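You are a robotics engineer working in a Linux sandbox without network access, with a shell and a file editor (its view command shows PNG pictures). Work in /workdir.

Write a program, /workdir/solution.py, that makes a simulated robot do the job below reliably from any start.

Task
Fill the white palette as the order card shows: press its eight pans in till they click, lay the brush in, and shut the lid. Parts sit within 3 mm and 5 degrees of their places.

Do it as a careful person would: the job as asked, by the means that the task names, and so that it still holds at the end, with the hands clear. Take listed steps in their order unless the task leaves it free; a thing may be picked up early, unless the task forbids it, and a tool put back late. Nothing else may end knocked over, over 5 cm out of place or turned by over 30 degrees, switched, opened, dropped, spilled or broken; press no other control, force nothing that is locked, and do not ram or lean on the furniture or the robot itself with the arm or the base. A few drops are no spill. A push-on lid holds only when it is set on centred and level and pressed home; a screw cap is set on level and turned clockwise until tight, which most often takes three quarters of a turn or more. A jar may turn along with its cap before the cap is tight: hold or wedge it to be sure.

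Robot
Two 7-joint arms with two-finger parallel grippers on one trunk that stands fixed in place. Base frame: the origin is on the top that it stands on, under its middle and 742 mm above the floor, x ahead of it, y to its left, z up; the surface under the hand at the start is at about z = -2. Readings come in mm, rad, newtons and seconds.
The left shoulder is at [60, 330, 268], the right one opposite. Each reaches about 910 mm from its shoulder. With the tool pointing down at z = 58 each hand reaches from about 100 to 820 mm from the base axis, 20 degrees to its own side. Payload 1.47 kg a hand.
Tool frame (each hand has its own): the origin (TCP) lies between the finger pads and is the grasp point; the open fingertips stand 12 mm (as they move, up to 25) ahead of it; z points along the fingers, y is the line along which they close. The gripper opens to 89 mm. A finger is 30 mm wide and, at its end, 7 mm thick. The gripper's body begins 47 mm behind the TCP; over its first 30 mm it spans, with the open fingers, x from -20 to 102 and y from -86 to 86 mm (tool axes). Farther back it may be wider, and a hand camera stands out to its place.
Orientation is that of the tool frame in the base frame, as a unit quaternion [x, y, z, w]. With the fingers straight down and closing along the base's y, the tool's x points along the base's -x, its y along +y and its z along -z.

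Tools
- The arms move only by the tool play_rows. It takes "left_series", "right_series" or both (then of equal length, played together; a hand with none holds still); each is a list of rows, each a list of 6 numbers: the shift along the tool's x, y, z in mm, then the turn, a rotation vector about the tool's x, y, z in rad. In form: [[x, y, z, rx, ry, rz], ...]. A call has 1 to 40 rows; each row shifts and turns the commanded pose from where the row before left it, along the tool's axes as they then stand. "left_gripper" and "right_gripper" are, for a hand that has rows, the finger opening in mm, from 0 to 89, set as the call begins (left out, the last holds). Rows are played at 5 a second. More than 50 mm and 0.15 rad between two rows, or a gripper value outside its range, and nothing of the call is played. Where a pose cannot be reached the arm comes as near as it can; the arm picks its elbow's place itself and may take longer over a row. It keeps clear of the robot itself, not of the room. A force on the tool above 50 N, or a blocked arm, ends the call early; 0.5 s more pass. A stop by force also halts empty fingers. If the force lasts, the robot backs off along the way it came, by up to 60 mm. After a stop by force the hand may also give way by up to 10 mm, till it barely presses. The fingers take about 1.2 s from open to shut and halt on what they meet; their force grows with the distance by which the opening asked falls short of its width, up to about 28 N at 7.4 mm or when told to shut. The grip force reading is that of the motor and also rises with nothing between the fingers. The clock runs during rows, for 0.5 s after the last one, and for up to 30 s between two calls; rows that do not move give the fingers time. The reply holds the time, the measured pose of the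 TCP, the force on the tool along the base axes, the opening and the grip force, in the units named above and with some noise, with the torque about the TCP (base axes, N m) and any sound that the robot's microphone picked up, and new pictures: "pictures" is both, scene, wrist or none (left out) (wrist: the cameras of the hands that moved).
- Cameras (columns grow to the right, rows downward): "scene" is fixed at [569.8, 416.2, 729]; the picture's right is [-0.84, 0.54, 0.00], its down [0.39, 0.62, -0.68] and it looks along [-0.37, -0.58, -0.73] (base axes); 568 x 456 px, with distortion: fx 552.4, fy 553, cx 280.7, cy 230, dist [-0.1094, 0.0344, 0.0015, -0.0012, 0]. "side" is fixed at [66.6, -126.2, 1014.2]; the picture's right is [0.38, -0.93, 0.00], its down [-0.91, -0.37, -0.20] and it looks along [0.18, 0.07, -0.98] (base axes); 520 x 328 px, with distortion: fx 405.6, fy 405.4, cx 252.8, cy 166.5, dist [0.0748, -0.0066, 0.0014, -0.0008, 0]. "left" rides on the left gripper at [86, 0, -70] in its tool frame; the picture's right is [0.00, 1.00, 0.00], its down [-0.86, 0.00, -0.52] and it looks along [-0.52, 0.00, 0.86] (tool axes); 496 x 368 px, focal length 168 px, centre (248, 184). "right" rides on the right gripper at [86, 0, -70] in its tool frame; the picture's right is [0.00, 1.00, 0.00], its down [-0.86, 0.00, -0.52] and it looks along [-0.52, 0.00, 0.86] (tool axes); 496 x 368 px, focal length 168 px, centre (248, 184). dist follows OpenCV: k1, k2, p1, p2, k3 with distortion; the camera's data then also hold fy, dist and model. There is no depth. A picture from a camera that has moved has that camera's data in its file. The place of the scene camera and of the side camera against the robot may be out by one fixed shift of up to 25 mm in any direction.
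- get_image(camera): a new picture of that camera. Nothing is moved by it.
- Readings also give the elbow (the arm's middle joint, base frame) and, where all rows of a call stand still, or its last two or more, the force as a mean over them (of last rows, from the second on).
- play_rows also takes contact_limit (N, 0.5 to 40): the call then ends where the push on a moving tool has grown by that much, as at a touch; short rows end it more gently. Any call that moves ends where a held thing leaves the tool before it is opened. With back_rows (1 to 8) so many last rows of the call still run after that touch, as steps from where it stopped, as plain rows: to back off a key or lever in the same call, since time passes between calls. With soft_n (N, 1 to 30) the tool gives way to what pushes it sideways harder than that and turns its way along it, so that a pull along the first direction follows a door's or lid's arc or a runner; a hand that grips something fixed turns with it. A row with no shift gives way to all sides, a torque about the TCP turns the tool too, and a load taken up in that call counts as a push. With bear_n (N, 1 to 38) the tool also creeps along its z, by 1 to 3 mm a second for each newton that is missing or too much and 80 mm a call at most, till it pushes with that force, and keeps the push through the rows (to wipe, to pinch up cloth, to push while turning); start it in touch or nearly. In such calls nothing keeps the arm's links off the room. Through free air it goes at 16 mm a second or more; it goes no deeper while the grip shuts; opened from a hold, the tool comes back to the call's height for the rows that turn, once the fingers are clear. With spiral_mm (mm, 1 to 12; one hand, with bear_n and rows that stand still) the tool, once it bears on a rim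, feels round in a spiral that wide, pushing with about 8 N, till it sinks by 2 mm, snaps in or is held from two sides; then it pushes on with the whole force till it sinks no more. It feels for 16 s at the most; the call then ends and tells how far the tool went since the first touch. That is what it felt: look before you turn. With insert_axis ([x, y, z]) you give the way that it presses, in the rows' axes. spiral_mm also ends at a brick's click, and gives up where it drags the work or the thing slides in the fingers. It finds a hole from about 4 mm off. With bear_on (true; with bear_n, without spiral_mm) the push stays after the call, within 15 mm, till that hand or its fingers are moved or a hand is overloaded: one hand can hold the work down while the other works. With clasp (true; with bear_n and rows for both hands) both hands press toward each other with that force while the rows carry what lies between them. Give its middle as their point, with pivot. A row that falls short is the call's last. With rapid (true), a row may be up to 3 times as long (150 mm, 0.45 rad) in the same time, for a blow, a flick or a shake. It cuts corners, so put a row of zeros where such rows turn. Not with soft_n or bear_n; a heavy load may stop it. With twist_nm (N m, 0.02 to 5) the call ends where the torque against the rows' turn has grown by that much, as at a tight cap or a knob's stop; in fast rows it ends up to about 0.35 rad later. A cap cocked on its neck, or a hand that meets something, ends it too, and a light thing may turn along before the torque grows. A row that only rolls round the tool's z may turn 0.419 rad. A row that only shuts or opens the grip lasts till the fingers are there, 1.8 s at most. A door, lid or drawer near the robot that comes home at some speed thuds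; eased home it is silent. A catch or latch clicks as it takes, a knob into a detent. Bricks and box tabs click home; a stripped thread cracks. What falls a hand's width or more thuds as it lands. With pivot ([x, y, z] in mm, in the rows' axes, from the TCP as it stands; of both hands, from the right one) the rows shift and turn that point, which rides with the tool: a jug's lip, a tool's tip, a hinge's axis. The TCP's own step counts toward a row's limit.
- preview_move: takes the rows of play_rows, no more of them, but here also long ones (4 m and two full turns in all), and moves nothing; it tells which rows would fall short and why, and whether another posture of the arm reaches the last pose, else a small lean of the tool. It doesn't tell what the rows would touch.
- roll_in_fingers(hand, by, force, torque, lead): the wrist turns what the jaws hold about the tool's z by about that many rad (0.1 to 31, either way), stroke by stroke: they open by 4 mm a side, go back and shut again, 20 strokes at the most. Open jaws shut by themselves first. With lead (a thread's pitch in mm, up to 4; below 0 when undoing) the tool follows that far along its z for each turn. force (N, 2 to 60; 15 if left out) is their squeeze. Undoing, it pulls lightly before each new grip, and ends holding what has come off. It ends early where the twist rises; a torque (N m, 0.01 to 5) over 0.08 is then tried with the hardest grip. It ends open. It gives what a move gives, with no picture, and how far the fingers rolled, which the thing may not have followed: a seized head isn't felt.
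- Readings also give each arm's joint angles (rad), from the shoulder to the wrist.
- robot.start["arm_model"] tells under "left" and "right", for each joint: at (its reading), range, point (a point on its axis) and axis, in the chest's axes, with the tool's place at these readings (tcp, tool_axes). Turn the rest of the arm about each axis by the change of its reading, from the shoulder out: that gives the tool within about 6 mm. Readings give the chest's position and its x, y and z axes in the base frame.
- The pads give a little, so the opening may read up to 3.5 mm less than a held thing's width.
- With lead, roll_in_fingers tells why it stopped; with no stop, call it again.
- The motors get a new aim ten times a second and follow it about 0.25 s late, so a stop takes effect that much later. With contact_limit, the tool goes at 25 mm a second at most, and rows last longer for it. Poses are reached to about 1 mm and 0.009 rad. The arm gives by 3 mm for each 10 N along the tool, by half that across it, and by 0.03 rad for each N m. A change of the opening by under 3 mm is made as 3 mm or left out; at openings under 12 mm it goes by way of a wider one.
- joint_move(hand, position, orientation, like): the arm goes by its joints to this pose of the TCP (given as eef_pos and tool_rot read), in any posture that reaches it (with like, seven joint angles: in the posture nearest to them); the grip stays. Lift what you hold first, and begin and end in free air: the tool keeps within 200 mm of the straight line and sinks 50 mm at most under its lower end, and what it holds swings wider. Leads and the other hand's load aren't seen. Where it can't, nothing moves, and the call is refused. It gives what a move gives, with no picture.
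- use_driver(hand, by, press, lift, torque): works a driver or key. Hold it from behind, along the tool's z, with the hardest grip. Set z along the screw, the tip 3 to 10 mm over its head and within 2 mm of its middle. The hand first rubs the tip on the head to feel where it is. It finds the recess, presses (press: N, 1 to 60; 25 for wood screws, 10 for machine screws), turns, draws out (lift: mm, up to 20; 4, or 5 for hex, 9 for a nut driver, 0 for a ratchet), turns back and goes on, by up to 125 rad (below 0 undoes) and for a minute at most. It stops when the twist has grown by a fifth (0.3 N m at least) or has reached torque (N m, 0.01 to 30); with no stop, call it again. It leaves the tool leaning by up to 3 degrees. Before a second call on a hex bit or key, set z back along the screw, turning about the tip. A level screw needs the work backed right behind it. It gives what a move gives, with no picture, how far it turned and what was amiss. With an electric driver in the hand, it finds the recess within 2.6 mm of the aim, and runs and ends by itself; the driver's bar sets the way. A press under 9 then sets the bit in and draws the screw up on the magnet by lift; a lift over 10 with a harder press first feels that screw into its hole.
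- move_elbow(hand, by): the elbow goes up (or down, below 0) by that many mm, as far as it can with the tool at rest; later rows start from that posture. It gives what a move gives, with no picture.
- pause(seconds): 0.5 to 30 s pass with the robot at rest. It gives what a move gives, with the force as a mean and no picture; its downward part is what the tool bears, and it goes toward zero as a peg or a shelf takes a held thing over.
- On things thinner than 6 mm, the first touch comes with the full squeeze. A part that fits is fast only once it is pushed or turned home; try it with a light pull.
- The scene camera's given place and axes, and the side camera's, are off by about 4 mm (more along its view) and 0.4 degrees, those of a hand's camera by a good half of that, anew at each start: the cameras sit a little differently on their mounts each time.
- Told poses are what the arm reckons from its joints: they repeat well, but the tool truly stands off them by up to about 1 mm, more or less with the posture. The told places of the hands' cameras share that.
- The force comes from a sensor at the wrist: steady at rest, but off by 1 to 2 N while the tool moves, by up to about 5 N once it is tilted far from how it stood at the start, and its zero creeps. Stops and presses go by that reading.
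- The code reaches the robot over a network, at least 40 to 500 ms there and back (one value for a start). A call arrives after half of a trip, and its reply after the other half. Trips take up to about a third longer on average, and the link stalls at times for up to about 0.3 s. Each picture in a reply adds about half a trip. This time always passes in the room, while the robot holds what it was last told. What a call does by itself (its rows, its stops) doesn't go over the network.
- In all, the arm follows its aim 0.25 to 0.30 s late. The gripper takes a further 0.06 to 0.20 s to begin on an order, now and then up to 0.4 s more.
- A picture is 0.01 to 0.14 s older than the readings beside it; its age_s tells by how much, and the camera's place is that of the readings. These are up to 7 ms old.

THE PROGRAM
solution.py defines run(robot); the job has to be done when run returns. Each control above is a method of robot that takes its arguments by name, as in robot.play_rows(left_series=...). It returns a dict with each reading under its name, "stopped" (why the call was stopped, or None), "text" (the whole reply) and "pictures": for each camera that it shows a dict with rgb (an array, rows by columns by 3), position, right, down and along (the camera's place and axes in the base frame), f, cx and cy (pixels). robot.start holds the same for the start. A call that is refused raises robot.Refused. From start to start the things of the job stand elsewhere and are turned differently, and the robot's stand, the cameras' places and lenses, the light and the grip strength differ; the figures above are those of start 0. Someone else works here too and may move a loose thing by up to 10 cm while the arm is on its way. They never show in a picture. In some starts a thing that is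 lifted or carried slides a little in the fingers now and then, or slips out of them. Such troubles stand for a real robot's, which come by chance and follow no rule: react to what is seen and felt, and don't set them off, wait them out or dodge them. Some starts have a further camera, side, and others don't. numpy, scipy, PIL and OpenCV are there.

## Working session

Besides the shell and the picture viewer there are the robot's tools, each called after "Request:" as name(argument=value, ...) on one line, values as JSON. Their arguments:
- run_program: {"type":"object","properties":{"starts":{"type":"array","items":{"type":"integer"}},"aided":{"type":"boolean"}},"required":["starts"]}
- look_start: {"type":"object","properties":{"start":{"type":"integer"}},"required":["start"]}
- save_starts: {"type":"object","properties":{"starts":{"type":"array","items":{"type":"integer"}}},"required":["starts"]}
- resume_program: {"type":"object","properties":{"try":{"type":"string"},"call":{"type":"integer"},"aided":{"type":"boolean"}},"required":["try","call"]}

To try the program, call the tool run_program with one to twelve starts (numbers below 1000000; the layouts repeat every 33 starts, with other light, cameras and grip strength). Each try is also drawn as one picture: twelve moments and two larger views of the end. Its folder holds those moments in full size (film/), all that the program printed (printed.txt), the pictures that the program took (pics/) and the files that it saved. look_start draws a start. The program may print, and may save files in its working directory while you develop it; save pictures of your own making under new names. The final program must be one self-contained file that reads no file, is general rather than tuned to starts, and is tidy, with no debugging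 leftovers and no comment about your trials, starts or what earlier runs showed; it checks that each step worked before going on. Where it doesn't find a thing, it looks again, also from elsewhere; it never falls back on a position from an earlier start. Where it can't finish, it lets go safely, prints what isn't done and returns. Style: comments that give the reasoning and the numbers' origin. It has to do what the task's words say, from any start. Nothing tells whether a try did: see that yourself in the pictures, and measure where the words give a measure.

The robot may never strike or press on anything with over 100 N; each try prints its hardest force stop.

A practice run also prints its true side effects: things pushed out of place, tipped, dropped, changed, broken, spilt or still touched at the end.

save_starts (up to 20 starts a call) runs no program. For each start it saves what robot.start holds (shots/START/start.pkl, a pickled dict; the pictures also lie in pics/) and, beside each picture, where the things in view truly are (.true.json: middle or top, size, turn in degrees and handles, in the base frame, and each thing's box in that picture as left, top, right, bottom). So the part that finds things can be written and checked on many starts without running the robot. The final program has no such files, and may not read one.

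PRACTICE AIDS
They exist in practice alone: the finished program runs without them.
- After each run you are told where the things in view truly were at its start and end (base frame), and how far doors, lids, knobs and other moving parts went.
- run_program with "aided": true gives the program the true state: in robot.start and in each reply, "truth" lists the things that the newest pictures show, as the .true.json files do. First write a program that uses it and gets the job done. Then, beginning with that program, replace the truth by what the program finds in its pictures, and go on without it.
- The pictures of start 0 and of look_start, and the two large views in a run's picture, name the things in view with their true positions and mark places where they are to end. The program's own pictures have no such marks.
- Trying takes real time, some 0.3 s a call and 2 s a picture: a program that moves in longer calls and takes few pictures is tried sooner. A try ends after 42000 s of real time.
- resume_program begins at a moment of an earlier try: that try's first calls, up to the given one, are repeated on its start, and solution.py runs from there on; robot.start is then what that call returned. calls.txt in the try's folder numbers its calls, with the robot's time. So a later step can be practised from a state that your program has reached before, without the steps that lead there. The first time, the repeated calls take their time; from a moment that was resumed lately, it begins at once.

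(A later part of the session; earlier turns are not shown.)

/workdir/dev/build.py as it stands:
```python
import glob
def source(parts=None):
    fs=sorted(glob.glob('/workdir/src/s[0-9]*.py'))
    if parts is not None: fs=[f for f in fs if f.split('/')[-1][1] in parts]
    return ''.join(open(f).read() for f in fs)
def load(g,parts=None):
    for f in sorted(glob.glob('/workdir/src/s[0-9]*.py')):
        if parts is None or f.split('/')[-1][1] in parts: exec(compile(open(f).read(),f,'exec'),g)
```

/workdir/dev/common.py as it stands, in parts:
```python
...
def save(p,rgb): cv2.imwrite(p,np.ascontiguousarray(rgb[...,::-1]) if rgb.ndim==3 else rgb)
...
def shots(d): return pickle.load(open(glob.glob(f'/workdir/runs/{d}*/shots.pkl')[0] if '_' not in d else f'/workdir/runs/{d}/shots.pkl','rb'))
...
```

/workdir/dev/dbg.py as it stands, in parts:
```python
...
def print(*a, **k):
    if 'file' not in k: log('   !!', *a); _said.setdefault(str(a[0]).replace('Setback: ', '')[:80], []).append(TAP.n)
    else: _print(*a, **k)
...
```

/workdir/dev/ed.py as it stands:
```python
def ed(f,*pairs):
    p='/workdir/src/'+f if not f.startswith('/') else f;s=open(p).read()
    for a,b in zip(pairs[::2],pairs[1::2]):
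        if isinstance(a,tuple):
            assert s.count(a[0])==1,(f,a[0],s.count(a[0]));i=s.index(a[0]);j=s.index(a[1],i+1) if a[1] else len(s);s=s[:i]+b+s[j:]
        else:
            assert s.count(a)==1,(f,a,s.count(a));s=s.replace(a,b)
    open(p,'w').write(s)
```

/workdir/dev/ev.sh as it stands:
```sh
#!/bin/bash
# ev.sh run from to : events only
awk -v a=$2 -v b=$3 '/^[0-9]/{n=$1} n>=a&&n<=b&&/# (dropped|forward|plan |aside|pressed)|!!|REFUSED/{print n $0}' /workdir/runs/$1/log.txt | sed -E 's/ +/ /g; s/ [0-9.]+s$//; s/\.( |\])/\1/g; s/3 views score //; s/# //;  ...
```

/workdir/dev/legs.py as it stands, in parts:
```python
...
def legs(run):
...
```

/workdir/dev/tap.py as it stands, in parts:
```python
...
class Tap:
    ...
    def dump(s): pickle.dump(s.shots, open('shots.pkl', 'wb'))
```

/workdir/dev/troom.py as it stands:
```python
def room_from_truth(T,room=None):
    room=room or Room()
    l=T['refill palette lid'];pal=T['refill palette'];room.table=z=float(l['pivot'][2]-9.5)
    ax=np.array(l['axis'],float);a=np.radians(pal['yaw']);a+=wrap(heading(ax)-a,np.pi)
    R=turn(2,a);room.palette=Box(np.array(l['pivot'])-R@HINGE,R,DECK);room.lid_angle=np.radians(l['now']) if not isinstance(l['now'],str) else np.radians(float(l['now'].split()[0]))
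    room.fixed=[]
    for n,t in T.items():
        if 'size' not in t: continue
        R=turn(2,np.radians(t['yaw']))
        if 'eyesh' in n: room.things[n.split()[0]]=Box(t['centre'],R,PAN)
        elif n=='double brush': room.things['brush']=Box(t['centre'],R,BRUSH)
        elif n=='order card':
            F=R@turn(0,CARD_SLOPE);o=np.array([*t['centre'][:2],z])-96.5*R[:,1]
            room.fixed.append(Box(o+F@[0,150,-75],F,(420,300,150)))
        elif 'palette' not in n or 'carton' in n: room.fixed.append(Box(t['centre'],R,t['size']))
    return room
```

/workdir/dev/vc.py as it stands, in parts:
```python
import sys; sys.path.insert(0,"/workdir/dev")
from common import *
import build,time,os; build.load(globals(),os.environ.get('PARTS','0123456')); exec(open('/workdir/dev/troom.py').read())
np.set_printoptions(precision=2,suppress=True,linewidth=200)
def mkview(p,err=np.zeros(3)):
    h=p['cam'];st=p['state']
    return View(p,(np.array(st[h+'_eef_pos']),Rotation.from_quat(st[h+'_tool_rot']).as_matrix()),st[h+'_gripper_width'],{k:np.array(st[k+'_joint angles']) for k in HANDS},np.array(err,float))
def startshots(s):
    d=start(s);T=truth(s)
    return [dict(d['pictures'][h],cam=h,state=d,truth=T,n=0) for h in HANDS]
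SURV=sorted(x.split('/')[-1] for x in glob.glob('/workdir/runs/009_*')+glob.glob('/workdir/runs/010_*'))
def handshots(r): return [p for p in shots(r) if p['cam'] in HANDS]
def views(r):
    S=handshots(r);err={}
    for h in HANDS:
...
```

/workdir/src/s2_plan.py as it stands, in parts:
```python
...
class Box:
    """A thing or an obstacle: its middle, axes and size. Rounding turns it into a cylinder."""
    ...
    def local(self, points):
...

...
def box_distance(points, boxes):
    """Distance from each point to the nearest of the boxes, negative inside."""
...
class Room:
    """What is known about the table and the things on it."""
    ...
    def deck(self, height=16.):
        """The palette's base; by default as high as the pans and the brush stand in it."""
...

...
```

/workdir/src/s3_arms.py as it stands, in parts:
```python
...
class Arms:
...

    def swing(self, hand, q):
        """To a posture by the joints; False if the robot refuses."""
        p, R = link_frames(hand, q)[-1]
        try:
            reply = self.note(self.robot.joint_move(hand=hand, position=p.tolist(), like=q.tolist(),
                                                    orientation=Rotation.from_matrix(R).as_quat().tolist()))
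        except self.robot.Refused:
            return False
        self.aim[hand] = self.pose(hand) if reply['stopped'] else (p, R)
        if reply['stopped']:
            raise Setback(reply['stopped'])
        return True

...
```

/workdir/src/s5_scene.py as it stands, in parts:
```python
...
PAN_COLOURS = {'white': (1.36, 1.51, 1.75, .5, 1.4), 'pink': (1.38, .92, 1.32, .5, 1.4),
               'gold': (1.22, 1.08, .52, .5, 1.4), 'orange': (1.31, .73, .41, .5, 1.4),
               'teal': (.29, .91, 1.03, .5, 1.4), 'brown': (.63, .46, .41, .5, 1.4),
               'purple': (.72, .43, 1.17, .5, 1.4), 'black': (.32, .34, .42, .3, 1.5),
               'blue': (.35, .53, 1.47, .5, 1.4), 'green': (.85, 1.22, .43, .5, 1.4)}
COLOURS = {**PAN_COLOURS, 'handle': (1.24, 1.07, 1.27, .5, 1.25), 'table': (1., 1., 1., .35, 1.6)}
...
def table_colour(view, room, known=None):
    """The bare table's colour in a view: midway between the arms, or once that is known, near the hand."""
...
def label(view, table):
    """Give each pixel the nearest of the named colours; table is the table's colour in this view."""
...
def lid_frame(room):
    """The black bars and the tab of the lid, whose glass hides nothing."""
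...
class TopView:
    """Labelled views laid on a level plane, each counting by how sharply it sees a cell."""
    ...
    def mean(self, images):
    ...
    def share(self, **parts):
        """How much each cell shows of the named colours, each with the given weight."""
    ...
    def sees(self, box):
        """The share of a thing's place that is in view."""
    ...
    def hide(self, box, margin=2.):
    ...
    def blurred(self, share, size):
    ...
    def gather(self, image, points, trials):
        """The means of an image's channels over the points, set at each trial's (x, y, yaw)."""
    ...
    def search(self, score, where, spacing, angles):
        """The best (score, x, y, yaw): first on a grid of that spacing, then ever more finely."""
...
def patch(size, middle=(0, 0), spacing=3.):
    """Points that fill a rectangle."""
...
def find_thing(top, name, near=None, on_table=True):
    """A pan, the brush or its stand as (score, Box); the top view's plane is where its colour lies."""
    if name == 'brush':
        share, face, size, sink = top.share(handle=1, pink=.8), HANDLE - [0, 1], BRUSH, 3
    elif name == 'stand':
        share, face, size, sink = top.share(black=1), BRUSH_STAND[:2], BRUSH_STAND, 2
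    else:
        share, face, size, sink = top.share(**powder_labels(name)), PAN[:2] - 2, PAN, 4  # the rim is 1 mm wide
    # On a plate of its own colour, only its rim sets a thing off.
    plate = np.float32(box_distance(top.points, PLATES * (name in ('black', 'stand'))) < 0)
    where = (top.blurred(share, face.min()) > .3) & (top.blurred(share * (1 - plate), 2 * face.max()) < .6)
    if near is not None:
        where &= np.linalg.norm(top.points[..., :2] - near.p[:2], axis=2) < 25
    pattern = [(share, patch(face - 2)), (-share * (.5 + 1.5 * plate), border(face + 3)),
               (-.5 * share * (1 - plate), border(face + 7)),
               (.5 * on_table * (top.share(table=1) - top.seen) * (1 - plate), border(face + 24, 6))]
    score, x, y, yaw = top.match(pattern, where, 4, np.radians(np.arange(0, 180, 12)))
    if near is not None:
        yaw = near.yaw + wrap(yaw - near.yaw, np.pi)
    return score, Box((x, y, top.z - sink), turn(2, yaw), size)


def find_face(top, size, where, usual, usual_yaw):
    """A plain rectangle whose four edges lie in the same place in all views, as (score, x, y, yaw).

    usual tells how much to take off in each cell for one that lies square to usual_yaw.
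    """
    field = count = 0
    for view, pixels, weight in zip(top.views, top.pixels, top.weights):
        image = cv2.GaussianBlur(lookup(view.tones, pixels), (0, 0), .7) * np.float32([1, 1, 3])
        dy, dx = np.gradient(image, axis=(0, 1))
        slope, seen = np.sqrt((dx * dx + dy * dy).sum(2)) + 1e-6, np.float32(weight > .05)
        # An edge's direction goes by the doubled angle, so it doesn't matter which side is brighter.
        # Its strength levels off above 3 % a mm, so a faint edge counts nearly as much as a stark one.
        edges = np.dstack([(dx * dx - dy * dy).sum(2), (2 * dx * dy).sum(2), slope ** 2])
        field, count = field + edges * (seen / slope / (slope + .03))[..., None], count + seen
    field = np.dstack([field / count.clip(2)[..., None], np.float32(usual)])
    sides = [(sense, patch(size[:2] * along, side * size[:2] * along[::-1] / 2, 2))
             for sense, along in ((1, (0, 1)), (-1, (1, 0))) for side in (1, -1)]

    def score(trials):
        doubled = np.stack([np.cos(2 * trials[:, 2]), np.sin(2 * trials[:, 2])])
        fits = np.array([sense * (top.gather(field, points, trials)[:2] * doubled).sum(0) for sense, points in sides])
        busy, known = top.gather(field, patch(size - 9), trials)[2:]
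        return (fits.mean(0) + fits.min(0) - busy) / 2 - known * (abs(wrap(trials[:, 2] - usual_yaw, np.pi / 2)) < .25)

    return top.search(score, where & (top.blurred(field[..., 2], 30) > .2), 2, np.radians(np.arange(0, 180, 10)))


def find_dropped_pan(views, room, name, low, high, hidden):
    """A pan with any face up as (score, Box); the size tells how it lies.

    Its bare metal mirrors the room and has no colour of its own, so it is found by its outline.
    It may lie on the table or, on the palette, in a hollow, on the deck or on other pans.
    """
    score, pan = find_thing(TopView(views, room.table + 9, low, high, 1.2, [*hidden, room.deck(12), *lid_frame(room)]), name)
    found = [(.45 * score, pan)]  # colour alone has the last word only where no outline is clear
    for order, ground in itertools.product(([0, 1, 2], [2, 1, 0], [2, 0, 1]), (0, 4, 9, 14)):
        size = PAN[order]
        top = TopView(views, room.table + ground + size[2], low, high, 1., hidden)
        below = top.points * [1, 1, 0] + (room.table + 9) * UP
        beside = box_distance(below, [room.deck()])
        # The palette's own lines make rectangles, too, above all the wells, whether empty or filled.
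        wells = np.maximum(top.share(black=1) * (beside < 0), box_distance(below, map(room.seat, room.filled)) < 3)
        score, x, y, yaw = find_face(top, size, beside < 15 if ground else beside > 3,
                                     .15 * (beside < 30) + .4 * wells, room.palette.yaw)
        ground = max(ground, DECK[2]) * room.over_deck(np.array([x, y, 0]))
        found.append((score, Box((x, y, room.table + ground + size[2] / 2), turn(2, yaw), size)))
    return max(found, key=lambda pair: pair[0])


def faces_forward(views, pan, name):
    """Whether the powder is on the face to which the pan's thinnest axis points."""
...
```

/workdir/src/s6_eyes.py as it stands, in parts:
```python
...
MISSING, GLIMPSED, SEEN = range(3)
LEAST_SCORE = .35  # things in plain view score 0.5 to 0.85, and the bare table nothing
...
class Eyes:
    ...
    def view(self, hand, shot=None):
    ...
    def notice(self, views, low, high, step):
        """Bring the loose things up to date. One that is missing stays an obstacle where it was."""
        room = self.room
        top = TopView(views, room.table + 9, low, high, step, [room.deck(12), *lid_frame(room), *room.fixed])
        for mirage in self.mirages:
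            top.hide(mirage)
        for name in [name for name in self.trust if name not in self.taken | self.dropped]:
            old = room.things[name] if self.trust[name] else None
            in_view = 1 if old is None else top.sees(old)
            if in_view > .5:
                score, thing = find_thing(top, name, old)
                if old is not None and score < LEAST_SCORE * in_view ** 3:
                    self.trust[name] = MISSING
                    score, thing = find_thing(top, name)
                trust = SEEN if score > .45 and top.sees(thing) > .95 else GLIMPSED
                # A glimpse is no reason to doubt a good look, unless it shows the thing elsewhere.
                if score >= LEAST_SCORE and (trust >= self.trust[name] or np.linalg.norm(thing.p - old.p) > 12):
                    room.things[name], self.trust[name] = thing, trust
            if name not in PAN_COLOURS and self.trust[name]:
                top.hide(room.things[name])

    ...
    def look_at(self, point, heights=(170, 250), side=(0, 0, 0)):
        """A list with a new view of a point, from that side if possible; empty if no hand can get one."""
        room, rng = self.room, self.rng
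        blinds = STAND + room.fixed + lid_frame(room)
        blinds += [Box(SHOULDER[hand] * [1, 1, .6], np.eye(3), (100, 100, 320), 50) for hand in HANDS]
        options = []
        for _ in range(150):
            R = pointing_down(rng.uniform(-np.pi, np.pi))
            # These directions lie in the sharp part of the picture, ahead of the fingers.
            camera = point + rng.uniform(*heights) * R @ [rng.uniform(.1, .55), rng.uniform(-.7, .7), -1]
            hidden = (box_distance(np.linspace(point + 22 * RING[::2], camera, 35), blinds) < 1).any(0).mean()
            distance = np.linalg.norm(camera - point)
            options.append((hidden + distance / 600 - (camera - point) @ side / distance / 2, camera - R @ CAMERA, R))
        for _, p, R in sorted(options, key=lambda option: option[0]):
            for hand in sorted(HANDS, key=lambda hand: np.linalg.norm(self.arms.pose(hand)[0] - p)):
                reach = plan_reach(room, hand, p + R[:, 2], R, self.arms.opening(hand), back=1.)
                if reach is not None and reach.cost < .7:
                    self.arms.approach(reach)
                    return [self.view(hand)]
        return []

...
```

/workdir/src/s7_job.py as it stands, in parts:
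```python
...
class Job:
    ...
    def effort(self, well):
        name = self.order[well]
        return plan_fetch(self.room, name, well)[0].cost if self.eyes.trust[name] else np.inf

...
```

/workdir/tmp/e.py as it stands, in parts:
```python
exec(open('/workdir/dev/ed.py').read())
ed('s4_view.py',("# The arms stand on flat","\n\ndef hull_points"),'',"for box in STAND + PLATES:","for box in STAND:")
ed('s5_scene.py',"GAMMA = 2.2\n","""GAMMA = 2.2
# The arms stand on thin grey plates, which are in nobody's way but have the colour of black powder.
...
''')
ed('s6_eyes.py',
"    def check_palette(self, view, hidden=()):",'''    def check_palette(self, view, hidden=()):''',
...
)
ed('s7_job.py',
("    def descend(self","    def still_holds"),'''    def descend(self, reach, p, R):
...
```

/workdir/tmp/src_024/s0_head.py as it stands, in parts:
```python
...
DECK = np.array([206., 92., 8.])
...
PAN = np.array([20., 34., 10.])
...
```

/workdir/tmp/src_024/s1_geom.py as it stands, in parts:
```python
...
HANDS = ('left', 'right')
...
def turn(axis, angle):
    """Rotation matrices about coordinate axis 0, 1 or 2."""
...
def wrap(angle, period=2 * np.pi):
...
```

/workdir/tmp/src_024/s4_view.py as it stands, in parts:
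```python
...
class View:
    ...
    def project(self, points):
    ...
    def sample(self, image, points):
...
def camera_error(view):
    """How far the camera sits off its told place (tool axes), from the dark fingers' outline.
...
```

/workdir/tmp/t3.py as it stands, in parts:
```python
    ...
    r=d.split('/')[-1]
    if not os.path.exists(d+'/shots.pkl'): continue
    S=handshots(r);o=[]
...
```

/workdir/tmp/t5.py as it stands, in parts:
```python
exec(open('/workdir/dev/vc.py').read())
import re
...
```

Request:
run_program(starts=[9], aided=true)

```text
start 9: the program ran to its end; ended at 116 s after 67 calls; force stops 0; side effects: pal teal is still touched; picture: runs/026_start9/film.png
truly, at the start (base frame, mm): refill palette middle [285.0, 184.0, 3.0], turned -72.0 degrees; double brush middle [116.0, -238.0, 3.0], turned -30.0 degrees; white eyeshadow pan middle [194.0, 14.0, 2.0], turned -153.0 degrees; pink eyeshadow pan middle [405.0, 450.0, 2.0], turned -66.0 degrees; gold eyeshadow pan middle [217.0, 478.0, 2.0], turned 27.0 degrees; orange eyeshadow pan middle [146.0, 174.0, 2.0], turned -9.0 degrees; teal eyeshadow pan middle [294.0, 341.0, 2.0], turned 128.0 degrees; brown eyeshadow pan middle [332.0, -64.0, 2.0], turned -30.0 degrees; purple eyeshadow pan middle [340.0, 30.0, 2.0], turned -72.0 degrees; black eyeshadow pan middle [325.0, 555.0, 2.0], turned -92.0 degrees; refill palette lid middle [362.0, 209.0, 40.0], turned to 125.8 degrees (shut 0.0, open 135.0); order card middle [591.0, 238.0, 130.0], turned -104.0 degrees; carton of empty palettes middle [605.0, 609.0, 52.0], turned -102.0 degrees; green eyeshadow pan middle [249.0, -39.0, 2.0], turned -96.0 degrees; blue eyeshadow pan middle [234.0, 367.0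, 2.0], turned -99.0 degrees; carton of brushes middle [472.0, -291.0, 42.0], turned -87.0 degrees
truly, at the end (base frame, mm): refill palette middle [285.0, 184.0, 3.0], turned -72.0 degrees; double brush middle [116.0, -238.0, 3.0], turned -30.0 degrees; white eyeshadow pan middle [194.0, 14.0, 2.0], turned -153.0 degrees; pink eyeshadow pan middle [405.0, 450.0, 2.0], turned -66.0 degrees; gold eyeshadow pan middle [217.0, 478.0, 2.0], turned 27.0 degrees; orange eyeshadow pan middle [146.0, 174.0, 2.0], turned -9.0 degrees; teal eyeshadow pan middle [194.0, 51.0, 117.0], turned -117.0 degrees; brown eyeshadow pan middle [332.0, -64.0, 2.0], turned -30.0 degrees; purple eyeshadow pan middle [340.0, 30.0, 2.0], turned -72.0 degrees; black eyeshadow pan middle [325.0, 555.0, 2.0], turned -92.0 degrees; green eyeshadow pan middle [249.0, -39.0, 2.0], turned -96.0 degrees; brush stand middle [209.0, -144.0, 5.0], turned -8.0 degrees; refill palette lid middle [362.0, 209.0, 40.0], turned to 125.8 degrees (shut 0.0, open 135.0); blue eyeshadow pan middle [234.0, 367.0, 2.0], turned -99.0 degrees; order card middle [591.0, 238.0, 130.0], turned -104.0 degrees
truly, parts that move: refill palette lid turns from 0 (shut) to 135 (open) degrees: 125.8 at the start, 125.8 to 125.8 on the way, 125.8 at the end
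[['0.08']] [ 0.03 -0.   -0.04  0.01 -0.08 -0.    0.06]
[['0.01']] [-0.01  0.    0.01 -0.    0.01  0.01 -0.  ]
[['0.02']] [-0.    0.   -0.    0.   -0.02  0.    0.02]
[['0.01']] [-0.01 -0.    0.01  0.   -0.01 -0.    0.  ]
[['0.01']] [-0.   -0.    0.    0.    0.   -0.01 -0.  ]
loaded
[['0.14']] [ 0.05 -0.   -0.09  0.01 -0.14  0.    0.11]
[['0.03']] [ 0.03 -0.   -0.02 -0.    0.02  0.01 -0.02]
[['0.03']] [-0.   -0.   -0.01  0.   -0.03  0.    0.02]
[['X'], ['0.10', '0.04']] [-0.04  0.    0.04 -0.   -0.   -0.02 -0.01]
[['X'], ['X', 'X'], ['0.02', '0.07', '0.08', '0.01']] [-0.01 -0.    0.01  0.    0.   -0.01 -0.01]
0, 0.0, 0.0]
right_wrist_torque: [0.0, 0.0, 0.0]
right_gripper_width: 88.9
right_grip_force: 0.1
right_joint angles: [-2.829, 0.206, 1.239, 1.936, 0.052, 1.147, -0.038]
right_elbow: [2.0, -400.8, 551.1]
chest position: [0.0, 0.1, 268.0]
chest axes: [[1.0, 0.0, 0.0], [0.0, 1.0, 0.0], [0.0, 0.0, 1.0]]

time 116.2 cpu 9
```

```bash
cd /workdir && sed -n '35,80p' runs/025_start9/log.txt | grep -n "get_image\|#\|!!" | cut -c1-120; cat dev/show.py
```

```text
1:   # plan purple c0.00 l q0 t0.00 s-4 final open48 lid 126 0.2s
5:27 fill/set_pan/fetch/lies_as_planned get_image l
6:   # notice white:2:273
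16:   !! Setback: let go
18:38 fill/set_pan/fetch/seek/examine/look_at get_image l
20:40 fill/set_pan/fetch/seek/examine/look_at get_image l
22:42 fill/set_pan/fetch/seek/examine/look_at get_image l
23:   # notice purple:0:33
24:   # dropped purple 3 views score 0.54 [20. 34. 10.] [194.  14.   2.] err [104.9  40.3   0.5] 53deg tilt 0 pal [ 134.
26:44 fill/set_pan/fetch/seek/examine/look_at get_image l
33:51 fill/set_pan/fetch/seek/examine/look_at get_image r
35:53 fill/set_pan/fetch/seek/examine/look_at get_image r
36:   # notice stand:0:5 purple:0:112
37:   # dropped purple 3 views score 0.50 [20. 34. 10.] [195.  14.   2.] err [105.8  40.8   0.5] 53deg tilt 0 pal [ 134.
38:   # forward False
39:   # plan purple c1.20 r q0 t0.00 s0 ASIDE open48 lid 126 0.9s
42:56 fill/set_pan/fetch/lies_as_planned get_image r
43:   # notice stand:2:7 purple:2:113
import sys; sys.path.insert(0,"/workdir/dev")
from common import *
ims=[]
for a in sys.argv[1:]:
    if '_' in a: S={p['n']:p for p in shots(a) if p['cam'] in('left','right')};continue
    im=S[int(a)]['rgb'].copy();cv2.putText(im,a,(3,14),0,.5,(255,0,0),1);ims.append(im)
save('/workdir/tmp/a.png',tile(ims,min(len(ims),3 if len(ims)!=4 else 2)))
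```

```bash
cd /workdir && python dev/show.py 025_start9 27 38 42
```

```text
(no output)
```

View /workdir/tmp/a.png

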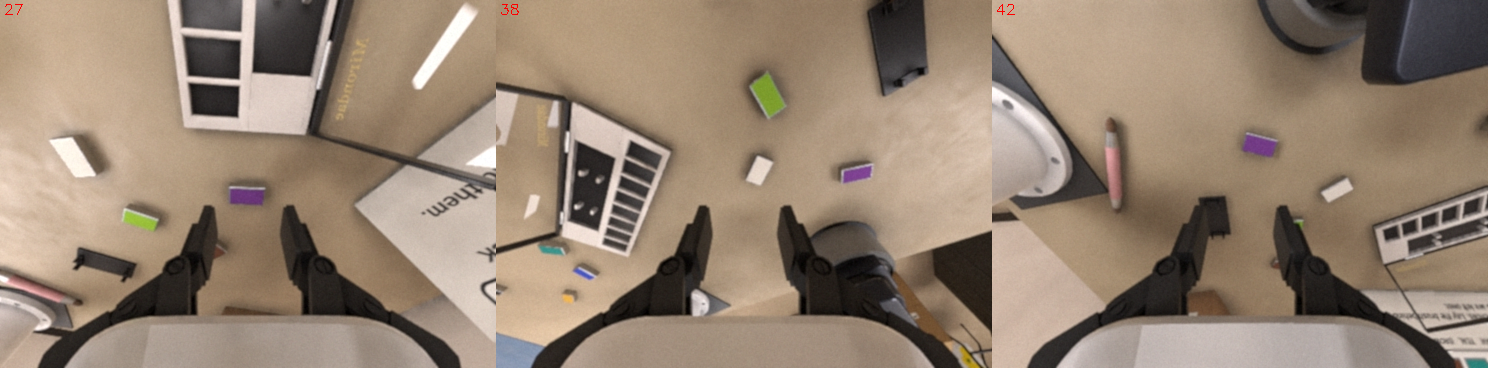

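```bash
cd /workdir && cat > tmp/t6.py <<'E'
exec(open('/workdir/dev/vc.py').read())
N=list(COLOURS);bad=collections.Counter();tot=collections.Counter()
for d in sorted(glob.glob('/workdir/runs/01[5-9]*')+glob.glob('/workdir/runs/02[0-5]*')):
    r=d.split('/')[-1]
    if not os.path.exists(d+'/shots.pkl'): continue
    S=handshots(r);o=[]
    if len(S)<9: continue
    try: room=room_from_truth(S[7]['truth'])
    except Exception: continue
    tc={h:table_colour(mkview(min([p for p in S[:8] if p['cam']==h],key=lambda p:np.hypot(*p['state'][h+'_eef_pos'][:2]))),room) for h in HANDS if any(p['cam']==h for p in S[:8])}
    for p in S[:40]:
        t=p['truth'].get('white eyeshadow pan')
        if 'white eyeshadow pan' not in p['seen'] or t['tilt']>3 or t['centre'][2]>room.table+7 or np.linalg.norm(np.array(p['position'])-t['centre'])>400 or p['cam'] not in tc: continue
        v=mkview(p);b=Box(t['centre'],turn(2,np.radians(t['yaw'])),PAN);P=patch((6,15));P=b.p+np.c_[P,np.full(len(P),5)]@b.R.T
        if v.sample(v.free,P).min()<1: continue
        T=table_colour(v,room,tc[p['cam']]);label(v,T);s=v.sample(np.float32(v.labels==0),P).mean();tot[r]+=1
        if s<.6: px=v.project(P).round().astype(int);print(r,p['n'],'%.1f'%s,np.median(v.sample(v.rgb,P),0).round(),T.round(),N[np.bincount(v.labels[px[:,1],px[:,0]]).argmax()])
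print(sum(tot.values()))
E
python tmp/t6.py; grep -h "# notice" runs/01[5-9]*/log.txt runs/02[0-4]*/log.txt | tr ' ' '\n' | grep -E "^[a-z]+:[12]:[0-9]{2,}$" | awk -F: '$3>15' | sort | tr '\n' ' '
```

```text
015_start38 55 0.0 [115.  97.  78.] [172. 146. 115.] table
015_start49 18 0.2 [254. 251. 246.] [188. 167. 145.] table
015_start53 232 0.1 [63. 55. 45.] [130. 112.  86.] table
024_start20 235 0.4 [77. 71. 67.] [153. 129.  97.] black
024_start7 68 0.0 [117.  98.  74.] [116.  98.  75.] table
128
black:1:397 black:1:66 brush:1:18 stand:1:194 stand:1:209 stand:1:222 stand:1:250 stand:1:728 white:1:221 white:2:33 
```

```bash
cd /workdir && python - <<'E'
exec(open('/workdir/dev/vc.py').read())
S=handshots('025_start9');p=[x for x in S if x['n']==27][0];print(p['rgb'][150:162:4,70],p['rgb'][100,100],p['rgb'][40,450])
room=room_from_truth(S[7]['truth']);v=mkview(p);v=mkview(p,camera_error(v)[0]);tc=table_colour(mkview(min([p for p in S[:8] if p['cam']=='left'],key=lambda p:np.hypot(*p['state']['left_eef_pos'][:2]))),room);T=table_colour(v,room,tc);label(v,T);print(tc,T,v.labels[150:162:4,70])
m=(v.p+v.origin)[:2]/2;top=TopView([v],room.table+9,m-190,m+190,1.2,[room.deck(12),*lid_frame(room),*room.fixed]);w=room.things['white'];print(top.sees(w),find_thing(top,'white',w)[0],m,w.p)
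s=top.share(white=1);save('tmp/a.png',cv2.resize((np.dstack([s,top.share(table=1)*.6,top.seen*.5])*255).astype(np.uint8),None,fx=1.5,fy=1.5))
E
```

```text
[[255 248 237]
 [255 250 236]
 [255 250 238]] [200 176 148] [254 254 250]
[189.81 164.34 134.85] [156.2  131.47 105.09] [0 0 0]
1.0 0.33894926 [324.39  75.58] [194.  14.   2.]
```

View /workdir/tmp/a.png

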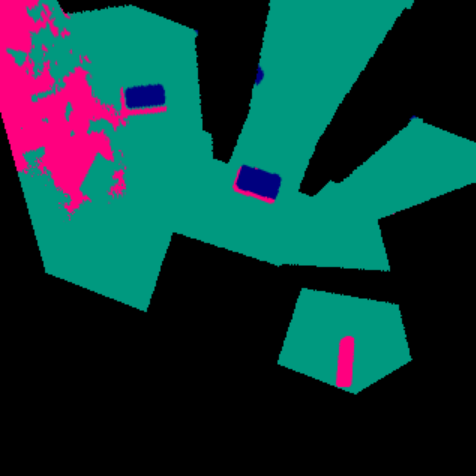

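```bash
cd /workdir && python - <<'E'
exec(open('/workdir/dev/ed.py').read())
ed('s5_scene.py','''    # On a plate of its own colour''','''    if name == 'white' and NEW:  # sheen makes the table look as grey, but the powder is brighter than what is round it
        bright = top.mean([3 * view.tones[..., 2] for view in top.views])
        share *= ((bright - top.blurred(bright, 80) / (top.blurred(top.seen, 80) + 1e-3)) / .2).clip(0, 1)
    # On a plate of its own colour''')
E
cat > tmp/t6.py <<'E'
exec(open('/workdir/dev/vc.py').read())
O=[]
for d in sorted(glob.glob('/workdir/runs/01[5-9]*')+glob.glob('/workdir/runs/02[0-5]*'))[int(sys.argv[1])::2]:
    r=d.split('/')[-1]
    if not os.path.exists(d+'/shots.pkl'): continue
    S=handshots(r);o=[]
    if len(S)<9: continue
    try: room=room_from_truth(S[7]['truth'])
    except Exception: continue
    tc={h:table_colour(mkview(min([p for p in S[:8] if p['cam']==h],key=lambda p:np.hypot(*p['state'][h+'_eef_pos'][:2]))),room) for h in HANDS if any(p['cam']==h for p in S[:8])}
    for p in S[:50]:
        t=p['truth'].get('white eyeshadow pan')
        if 'white eyeshadow pan' not in p['seen'] or t['tilt']>3 or t['centre'][2]>room.table+7 or np.linalg.norm(np.array(p['position'])-t['centre'])>400 or p['cam'] not in tc: continue
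        v=mkview(p);b=Box(t['centre'],turn(2,np.radians(t['yaw'])),PAN);m=(v.p+v.origin)[:2]/2
        if abs(b.p[:2]-m).max()>165: continue
        try: room=room_from_truth(p['truth'])
        except Exception: pass
        label(v,table_colour(v,room,tc[p['cam']]));top=TopView([v],room.table+9,m-190,m+190,1.2,[room.deck(12),*lid_frame(room),*[x for x in room.fixed if np.linalg.norm(x.p)<800]])
        if 'brush' in room.things: top.hide(room.things['brush'])
        if top.sees(b)<.9: continue
        o=[]
        for NEW in (0,1): o.append(find_thing(top,'white',b)[0])
        top.hide(b,15)
        for NEW in (0,1): o.append(find_thing(top,'white')[0])
        O.append(o)
        if min(o[:2])<.47 or max(o[2:])>.35: print(r,p['n'],np.array(o))
print(len(O),np.median(O,0))
E
(python tmp/t6.py 0 > tmp/o1 & python tmp/t6.py 1 > tmp/o2; wait); cat tmp/o1 tmp/o2
```

```text
015_start38 398 [0.94 0.98 0.63 0.  ]
015_start49 18 [0.28 0.43 0.22 0.  ]
015_start49 210 [0.76 0.95 0.49 0.  ]
015_start55 27 [0.91 0.98 0.44 0.  ]
015_start55 29 [0.88 0.96 0.56 0.  ]
023_start15 171 [0.82 0.96 0.5  0.22]
023_start26 89 [0.88 0.97 0.7  0.67]
023_start26 183 [0.75 0.96 0.64 0.34]
023_start26 211 [0.82 0.98 0.76 0.79]
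023_start8 29 [0.87 0.98 0.49 0.25]
023_start8 31 [0.79 0.96 0.38 0.29]
024_start20 92 [0.6  0.82 0.39 0.12]
024_start20 128 [0.66 0.87 0.41 0.28]
024_start20 150 [0.7  0.94 0.46 0.  ]
024_start20 243 [0.82 0.94 0.49 0.49]
024_start7 20 [0.92 0.96 0.62 0.  ]
024_start7 68 [0.81 0.93 0.58 0.51]
024_start7 82 [0.94 0.99 0.51 0.  ]
025_start32 46 [0.97 1.   0.47 0.1 ]
47 [0.87 0.96 0.   0.  ]
015_start40 19 [0.89 0.97 0.49 0.  ]
015_start53 61 [0.75 0.98 0.46 0.  ]
015_start53 156 [0.68 0.9  0.46 0.29]
015_start53 183 [0.68 0.94 0.36 0.25]
015_start53 303 [0.85 0.97 0.45 0.45]
015_start53 325 [0.87 0.97 0.42 0.11]
015_start61 27 [0.71 0.94 0.57 0.54]
023_start25 137 [0.89 0.99 0.47 0.  ]
023_start25 153 [0.72 0.92 0.8  0.2 ]
023_start25 161 [0.68 0.91 0.86 0.76]
023_start25 177 [0.76 0.95 0.61 0.54]
023_start25 204 [0.81 0.96 0.55 0.48]
023_start25 206 [0.82 0.96 0.54 0.  ]
023_start3 55 [0.89 0.99 0.57 0.58]
024_start18 9 [0.85 0.93 0.49 0.  ]
024_start18 273 [0.9  1.   0.43 0.  ]
024_start18 288 [0.98 0.99 0.68 0.  ]
024_start5 281 [0.68 0.9  0.59 0.3 ]
025_start17 27 [0.79 0.93 0.5  0.14]
025_start17 45 [0.8  0.97 0.42 0.  ]
025_start9 27 [0.33 0.57 0.57 0.56]
025_start9 38 [0.8  0.95 0.62 0.62]
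025_start9 42 [0.69 0.9  0.73 0.  ]
025_start9 51 [0.85 0.94 0.47 0.  ]
51 [0.81 0.96 0.33 0.  ]
```

```bash
cd /workdir && dev/ev.sh 025_start17 385 770 100 | grep -v "aside\|REFUSED" | head -30; echo; dev/ev.sh 025_start32 500 700 100 | grep -v "aside\|REFUSED" | head -24;  dev/ev.sh 025_start32 0 2300 100 | grep "^[0-9]* D" | awk '$4>=0.2' | awk '{s=$0; sub(/.*err \[/,"",s); split(s,a," "); if (a[1]*a[1]+a[2]*a[2]>25) print}' | head -12
```

```text
386 !! let go
393 D gold 0.20 [20 34 10] [311 99 6] err [-183.6 -1.8 4.4] -79deg tilt 163 pal [-57 -24 13]
400 D gold 0.23 [20 34 10] [311 98 6] err [-184 -1.2 4.4] -79deg tilt 163 pal [-57 -23 13]
411 D gold 0.24 [20 34 10] [311 96 6] err [-186.2 0.1 4.4] -79deg tilt 163 pal [-60 -22 13]
411 forward False
411 plan gold c1.20 r q0 t0.00 s0 ASIDE
432 D gold 0.48 [20 34 10] [390 209 -2] err [-129.1 -147.6 0.4] -82deg tilt 180 pal [16 -138 5]
442 D gold 0.44 [20 34 10] [390 209 -2] err [-127.8 -148 0.4] -83deg tilt 180 pal [16 -137 5]
442 forward False
442 plan gold c0.03 l q0 t-0.55 s-10 ASIDE
469 D gold 0.34 [10 34 20] [394 201 3] err [-141.5 -143.6 5.4] -80deg tilt 180 pal [7 -139 10]
476 D gold 0.36 [10 34 20] [395 201 3] err [-139.6 -145.8 5.4] -81deg tilt 180 pal [7 -139 10]
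476 forward True
476 plan gold c0.19 r q0 t-0.55 s-15 ASIDE
507 D gold 0.56 [20 34 10] [395 201 -2] err [-139.7 -146.1 0.4] -81deg tilt 180 pal [7 -139 5]
513 D gold 0.54 [20 34 10] [395 201 -2] err [-138.7 -147.1 0.4] -82deg tilt 180 pal [7 -139 5]
513 forward False
513 plan gold c0.18 l q0 t-0.55 s-10 ASIDE
548 D gold 0.30 [10 34 20] [395 201 3] err [-140.9 -145.1 5.4] -81deg tilt 180 pal [6 -139 10]
554 D gold 0.44 [10 34 20] [395 200 3] err [-138.9 -147.2 5.4] -82deg tilt 180 pal [6 -139 10]
554 forward True
554 plan gold c0.05 r q0 t-0.55 s-15 ASIDE
581 D gold 0.47 [20 34 10] [394 201 -2] err [-140.1 -145.1 0.4] -81deg tilt 180 pal [7 -139 5]
595 D gold 0.50 [20 34 10] [394 201 -2] err [-140.2 -144 0.4] -81deg tilt 180 pal [7 -138 5]
595 forward False
595 plan gold c0.17 l q0 t-0.55 s-10 ASIDE
625 D gold 0.35 [10 34 20] [395 202 3] err [-142.8 -142.3 5.4] -80deg tilt 180 pal [8 -140 10]
637 D gold 0.46 [10 34 20] [395 202 3] err [-141.3 -145 5.4] -81deg tilt 180 pal [7 -140 10]
637 forward True
637 plan gold c0.05 r q0 t-0.55 s-15 ASIDE

501 D teal 0.38 [20 34 10] [251 170 -2] err [-1 -0.1 -0.7] 0deg tilt 0 pal [164 -234 5]
509 D teal 0.42 [20 34 10] [251 171 -2] err [0.1 0.1 -0.7] 1deg tilt 0 pal [164 -236 5]
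509 forward True
509 plan teal c0.00 r q0 t0.00 s-4 final
537 pressed to 13.7 heard: snap
538 plan brown c2.13 r q3 t0.45 s0 ASIDE
538 plan brown c2.13 r q3 t0.45 s0 ASIDE
543 !! the way down is no longer free
543 plan brown c2.61 r q2 t-0.45 s0 ASIDE
561 plan brown c0.30 l q0 t0.00 s-4 final
577 !! let go
583 D brown 0.13 [20 34 10] [291 -90 7] err [51.5 -35.8 -3.3] 48deg tilt 26 pal [10 -21 13]
590 D brown 0.14 [20 34 10] [313 -98 7] err [28.3 -32.8 -3.3] 48deg tilt 26 pal [-13 -24 13]
598 D brown 0.18 [20 34 10] [293 -89 7] err [50.7 -37.1 -3.3] 48deg tilt 26 pal [10 -23 13]
605 D brown 0.11 [20 34 10] [335 -136 8] err [-0.7 -0.5 -2.3] -9deg tilt 26 pal [-49 1 14]
618 !! the right arm finds no free way
628 D brown 0.19 [20 34 10] [291 -88 7] err [52.6 -38 -3.3] 48deg tilt 26 pal [12 -23 13]
634 D brown 0.09 [20 34 10] [337 -108 7] err [3 -28.1 -3.3] 48deg tilt 26 pal [-39 -26 13]
640 D brown 0.15 [20 34 10] [292 -90 7] err [50.9 -36.2 -3.3] 48deg tilt 26 pal [10 -22 13]
647 D brown 0.20 [20 34 10] [334 -138 7] err [-1.8 0.6 -3.3] -6deg tilt 26 pal [-50 2 13]
658 D brown 0.12 [20 34 10] [334 -137 8] err [-0.8 0.4 -2.3] -8deg tilt 26 pal [-49 2 14]
664 D brown 0.16 [20 34 10] [290 -87 7] err [53.9 -38.7 -3.3] 48deg tilt 26 pal [13 -23 13]
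670 D brown 0.13 [20 34 10] [331 -141 13] err [-2.3 5.4 2.7] 1deg tilt 26 pal [-48 7 19]
677 D brown 0.13 [10 20 34] [272 -39 11] err [81.2 -81.2 0.7] 48deg tilt 26 pal [50 -58 17]
988 D brown 0.20 [20 34 10] [334 -107 7] err [6.2 -28 -3.3] 48deg tilt 26 pal [-36 -25 13]
1110 D black 0.50 [20 34 10] [242 49 -2] err [-17 -25.5 -50.6] -43deg tilt 71 pal [117 -122 5]
1122 D black 0.54 [20 34 10] [241 49 -2] err [-17.3 -25 -50.6] -43deg tilt 71 pal [117 -122 5]
1250 D brown 0.21 [20 34 10] [250 -67 7] err [98 -48.8 -3.5] 49deg tilt 26 pal [59 -23 13]
1256 D brown 0.20 [20 34 10] [249 -66 7] err [99.5 -49.3 -3.5] 49deg tilt 26 pal [61 -23 13]
1282 D brown 0.42 [20 34 10] [254 60 -1] err [125.6 -160.9 -9.5] 58deg tilt 20 pal [113 -138 5]
1293 D brown 0.50 [20 34 10] [253 61 -1] err [128.7 -159.6 -9.5] 57deg tilt 20 pal [115 -138 5]
1322 D brown 0.35 [10 34 20] [253 171 4] err [267.2 151.6 -4.5] -33deg tilt 20 pal [164 -237 10]
1335 D brown 0.36 [10 34 20] [252 170 4] err [268.1 148.4 -4.5] -32deg tilt 20 pal [165 -235 10]
1364 D brown 0.47 [20 34 10] [253 171 -1] err [270.7 145.7 -9.5] -32deg tilt 20 pal [165 -237 5]
1370 D brown 0.42 [20 34 10] [253 171 -1] err [271 144.6 -9.5] -31deg tilt 20 pal [164 -237 5]
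1401 D brown 0.36 [10 34 20] [253 200 4] err [302.6 143.4 -4.5] -30deg tilt 20 pal [177 -262 10]
```

```bash
cd /workdir && python - <<'E'
exec(open('/workdir/dev/ed.py').read())
ed('s5_scene.py',"if name == 'white' and NEW:","if name == 'white':",
('def find_face(','    field = count = 0'),
'''def find_face(top, size, where, favour, square, square_yaw):
    """A plain rectangle whose four edges lie in the same place in all views, as (score, x, y, yaw).

    favour tells what to add for each cell, and square what to take off if it lies square to that yaw.
    """
''',
'np.float32(usual)])','favour, square]).astype(np.float32)',
('        busy, known = ','\n    return top.search(score, where &'),
'''        busy, bonus, malus = top.gather(field, patch(size - 9), trials)[2:]
        askew = abs(wrap(trials[:, 2] - square_yaw, np.pi / 2))
        return (fits.mean(0) + fits.min(0) - busy) / 2 + bonus - malus * (2 - 4 * askew).clip(0, 1)
''',
("        # The palette's own lines",'        ground = max(ground'),
'''        seated = box_distance(below, map(room.seat, room.filled)) < 2
        # Powder speaks for or against it. The metal and the palette share white and black with powders,
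        # though, and the palette's lines make rectangles of their own, above all the wells.
        foreign = top.share(**{colour: 1 for colour in PAN_COLOURS if colour not in (name, 'white')})
        own = top.share(**{name: name not in ('white', 'black')})
        favour = .25 * own - (foreign - .5).clip(0) - seated * (ground < 9)
        square = .15 * (beside < 30) + .4 * np.maximum(top.share(black=1) * (beside < 0), seated)
        score, x, y, yaw = find_face(top, size, beside < 15 if ground else beside > 3, favour, square * (1 - own),
                                     room.palette.yaw)
''')
ed('s3_arms.py',
'''    def swing(self, hand, q):
        """To a posture by the joints; False if the robot refuses."""''',
'''    def swing(self, hand, q, halvings=3):
        """To a posture by the joints; False if the robot refuses even in short legs."""''',
'''        except self.robot.Refused:
            return False
''','''        except self.robot.Refused:
            stops = (self.room.posture[hand] + q) / 2, q
            return halvings > 0 and all(self.swing(hand, stop, halvings - 1) for stop in stops)
''')
ed('s6_eyes.py',
('            old = room.things[name] if self.trust','            if name not in PAN_COLOURS and self.trust'),
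'''            old, score = room.things.get(name), 0
            if old is not None and top.sees(old) > .5:
                score, thing = find_thing(top, name, old)
                if score < LEAST_SCORE * top.sees(old) ** 3:
                    self.trust[name] = MISSING
            # What only one view shows at a new place may be a reflection.
            confirmed = score >= LEAST_SCORE or len(views) > 1
            if score < LEAST_SCORE and self.trust[name] != SEEN:
                (score, thing), old = find_thing(top, name), None
            if score >= LEAST_SCORE:
                trust = SEEN if confirmed and score > .45 and top.sees(thing) > .95 else GLIMPSED
                # A glimpse is no reason to doubt a good look, unless it shows that the thing has shifted.
                shifted = old is not None and np.linalg.norm(thing.p - old.p) > 12
                if trust >= self.trust[name] + (old is None) or shifted:
                    room.things[name], self.trust[name] = thing, trust
''',
'''                if reach is not None and reach.cost < .7:
''','''                # Folded as far as it goes, an arm is often refused for being too near itself.
                if reach is not None and reach.cost < .7 and reach.posture[3] < 3.1:
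''')
ed('s7_job.py',
'if self.eyes.trust[name] else np.inf','if self.eyes.trust[name] and name in self.room.things else np.inf')
E
cat > dev/dr2.py <<'E'
exec(open('/workdir/dev/vc.py').read())
def recs(pre):
    for d in sorted(glob.glob('/workdir/runs/%s*'%pre)):
        r=d.split('/')[-1];S=handshots(r);cnt=collections.Counter()
        for i,p in enumerate(S):
            if 'drop' not in p: continue
            name,n,lo,hi,hid,filled,P,R,lid,off,tc=p['drop'];cnt[name]+=1
            if cnt[name]>9: continue
            ps=S[i-n+1:i+1];k=name+' eyeshadow pan';t=p['truth'][k] if any(k in x['seen'] for x in ps) else None
            yield r,p['n'],p['drop'],[{k:v for k,v in x.items() if k not in('drop','truth')} for x in ps],t,p['truth']
def load(rec):
    r,n,(name,_,lo,hi,hid,filled,P,R,lid,off,tc),ps,t,T=rec;room=Room();room.filled=filled;room.palette=Box(P,R,DECK);room.table=P[2];room.lid_angle=lid;V=[]
    for p in ps: v=mkview(p,off[p['cam']]);label(v,table_colour(v,room,tc[p['cam']]));V.append(v)
    return V,room,name,lo,hi,[Box(*b) for b in hid]
if __name__=='__main__':
    if sys.argv[1]=='mk': pickle.dump(list(recs(sys.argv[2])),open('/workdir/tmp/dr%s.pkl'%sys.argv[2],'wb'));sys.exit()
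    for rec in pickle.load(open('/workdir/tmp/dr%s.pkl'%sys.argv[1],'rb'))[int(sys.argv[2])::2]:
        a=load(rec);V,room,name,lo,hi,_=a;t=rec[4];s,b=find_dropped_pan(*a)
        inside=t is not None and (t['centre'][:2]>lo+15).all() and (t['centre'][:2]<hi-15).all();e=t and np.linalg.norm((b.p-t['centre'])[:2])
        kind=('hit' if t and e<6 else 'FALSE') if s>=.2 else 'MISS' if inside else 'none'
        near=min((np.linalg.norm((b.p-x['centre'])[:2]),k.split()[0],x.get('tilt')) for k,x in rec[5].items() if 'centre' in x)
        print(kind,rec[0][9:],rec[1],name,'%.2f'%s,int(b.size[2]),int(hi[0]-lo[0]),room.palette.local(b.p).round(),'true',t and (t['tilt'],int(np.ptp(t['foot_top_z'])),room.palette.local(np.array(t['centre'])).round().tolist()),'e%.0f'%(e or 0),'near %.0f %s %s'%near if kind=='FALSE' else '',faces_forward(V,b,name) if kind=='hit' else '')
E
cat > dev/dr2.sh <<'E'
#!/bin/bash
cd /workdir; [ -f tmp/dr$1.pkl ] || python dev/dr2.py mk $1
OMP_NUM_THREADS=1 python dev/dr2.py $1 0 > tmp/o1 & OMP_NUM_THREADS=1 python dev/dr2.py $1 1 > tmp/o2; wait; sort -k2,2n -k3,3n tmp/o1 tmp/o2 | sed -E 's/ +/ /g; s/\.0//g; s/\.( |\])/\1/g' > tmp/o; cut -d' ' -f1 tmp/o | sort | uniq -c | tr '\n' ' '; echo; grep "^FALSE\|^MISS" tmp/o; echo none: $(grep -h ^none tmp/o[12] | cut -d' ' -f5 | sort -r | head -8) hit: $(grep -h ^hit tmp/o[12] | cut -d' ' -f5 | sort | head -12)
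E
chmod +x dev/dr2.sh; time dev/dr2.sh 025
```

```text
     22 FALSE       7 MISS      83 hit      23 none 
FALSE 9 53 purple 0.50 10 90 [ 134 -139 5] true (0, 10, [191, -237, 5]) e113 near 1 white 0 
FALSE 9 81 purple 0.53 10 90 [ 95 -158 5] true (0, 10, [191, -237, 5]) e124 near 1 white 0 
FALSE 9 218 brown 0.24 10 340 [ 186 -138 5] true None e0 near 35 brown 39 
FALSE 9 225 brown 0.40 10 89 [ 187 -138 5] true None e0 near 36 brown 39 
FALSE 9 274 brown 0.37 10 340 [ 92 -158 5] true None e0 near 1 brown 180 
FALSE 9 283 brown 0.44 10 90 [ 91 -159 5] true None e0 near 1 brown 180 
FALSE 9 2032 black 0.26 10 340 [-18 -63 5] true None e0 near 41 orange 0 
FALSE 9 2038 black 0.32 10 89 [-16 -62 5] true None e0 near 40 orange 0 
FALSE 9 2142 white 0.28 20 90 [ 61 -149 10] true (0, 10, [424, -136, 3]) e363 near 2 gold 90 
FALSE 9 2222 white 0.21 20 340 [ 95 -144 10] true (0, 10, [424, -136, 3]) e329 near 1 gold 90 
FALSE 9 2240 white 0.20 20 340 [ 95 -144 10] true (0, 10, [424, -136, 3]) e329 near 1 gold 90 
MISS 17 65 white 0.19 20 339 [-155 -35 10] true (90, 20, [-154, -33, 9]) e1 
MISS 17 92 white 0.19 20 340 [-214 -29 10] true (90, 20, [-215, -30, 9]) e1 
MISS 17 98 white 0.11 20 90 [-216 -29 10] true (90, 20, [-215, -30, 9]) e1 
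MISS 17 104 white 0.14 10 340 [-195 -182 5] true (90, 20, [-215, -30, 9]) e154 
MISS 17 117 white 0.16 20 90 [-215 -29 10] true (90, 20, [-215, -30, 9]) e1 
MISS 17 393 gold 0.13 10 340 [119 26 5] true (163, 19, [120, 25, 9]) e1 
MISS 17 400 gold 0.13 10 340 [119 26 5] true (163, 19, [120, 25, 9]) e2 
FALSE 17 469 gold 0.34 20 339 [ 7 -139 10] true (180, 10, [123, 26, 5]) e202 near 1 pink 90 
FALSE 17 476 gold 0.36 20 90 [ 7 -139 10] true (180, 10, [123, 26, 5]) e202 near 1 pink 90 
FALSE 17 507 gold 0.56 10 340 [ 7 -139 5] true (180, 10, [123, 26, 5]) e202 near 0 pink 180 
FALSE 17 513 gold 0.54 10 90 [ 7 -139 5] true (180, 10, [123, 26, 5]) e202 near 0 pink 180 
FALSE 17 1711 orange 0.63 10 90 [-231 10 5] true (0, 10, [-289, -20, 5]) e65 near 1 white 0 
FALSE 17 1736 orange 0.44 10 90 [-230 11 5] true (0, 10, [-289, -20, 5]) e66 near 1 white 0 
FALSE 17 1761 orange 0.59 10 90 [-231 11 5] true (0, 10, [-289, -20, 5]) e65 near 1 white 0 
FALSE 17 1786 orange 0.50 10 340 [ 78 -147 5] true (0, 10, [-289, -20, 5]) e388 near 1 white 0 
FALSE 17 1792 orange 0.46 10 90 [ 78 -146 5] true (0, 10, [-289, -20, 5]) e388 near 1 white 0 
FALSE 32 1110 black 0.50 10 340 [ 117 -122 5] true None e0 near 31 black 71 
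FALSE 32 1122 black 0.54 10 90 [ 117 -122 5] true None e0 near 30 black 71 
none: 0.15 0.12 0.09 0.09 0.08 0.08 0.08 0.07 hit: 0.21 0.22 0.22 0.23 0.23 0.24 0.25 0.26 0.28 0.28 0.28 0.29
real	3m15.352s
user	5m23.238s
sys	0m22.938s
```

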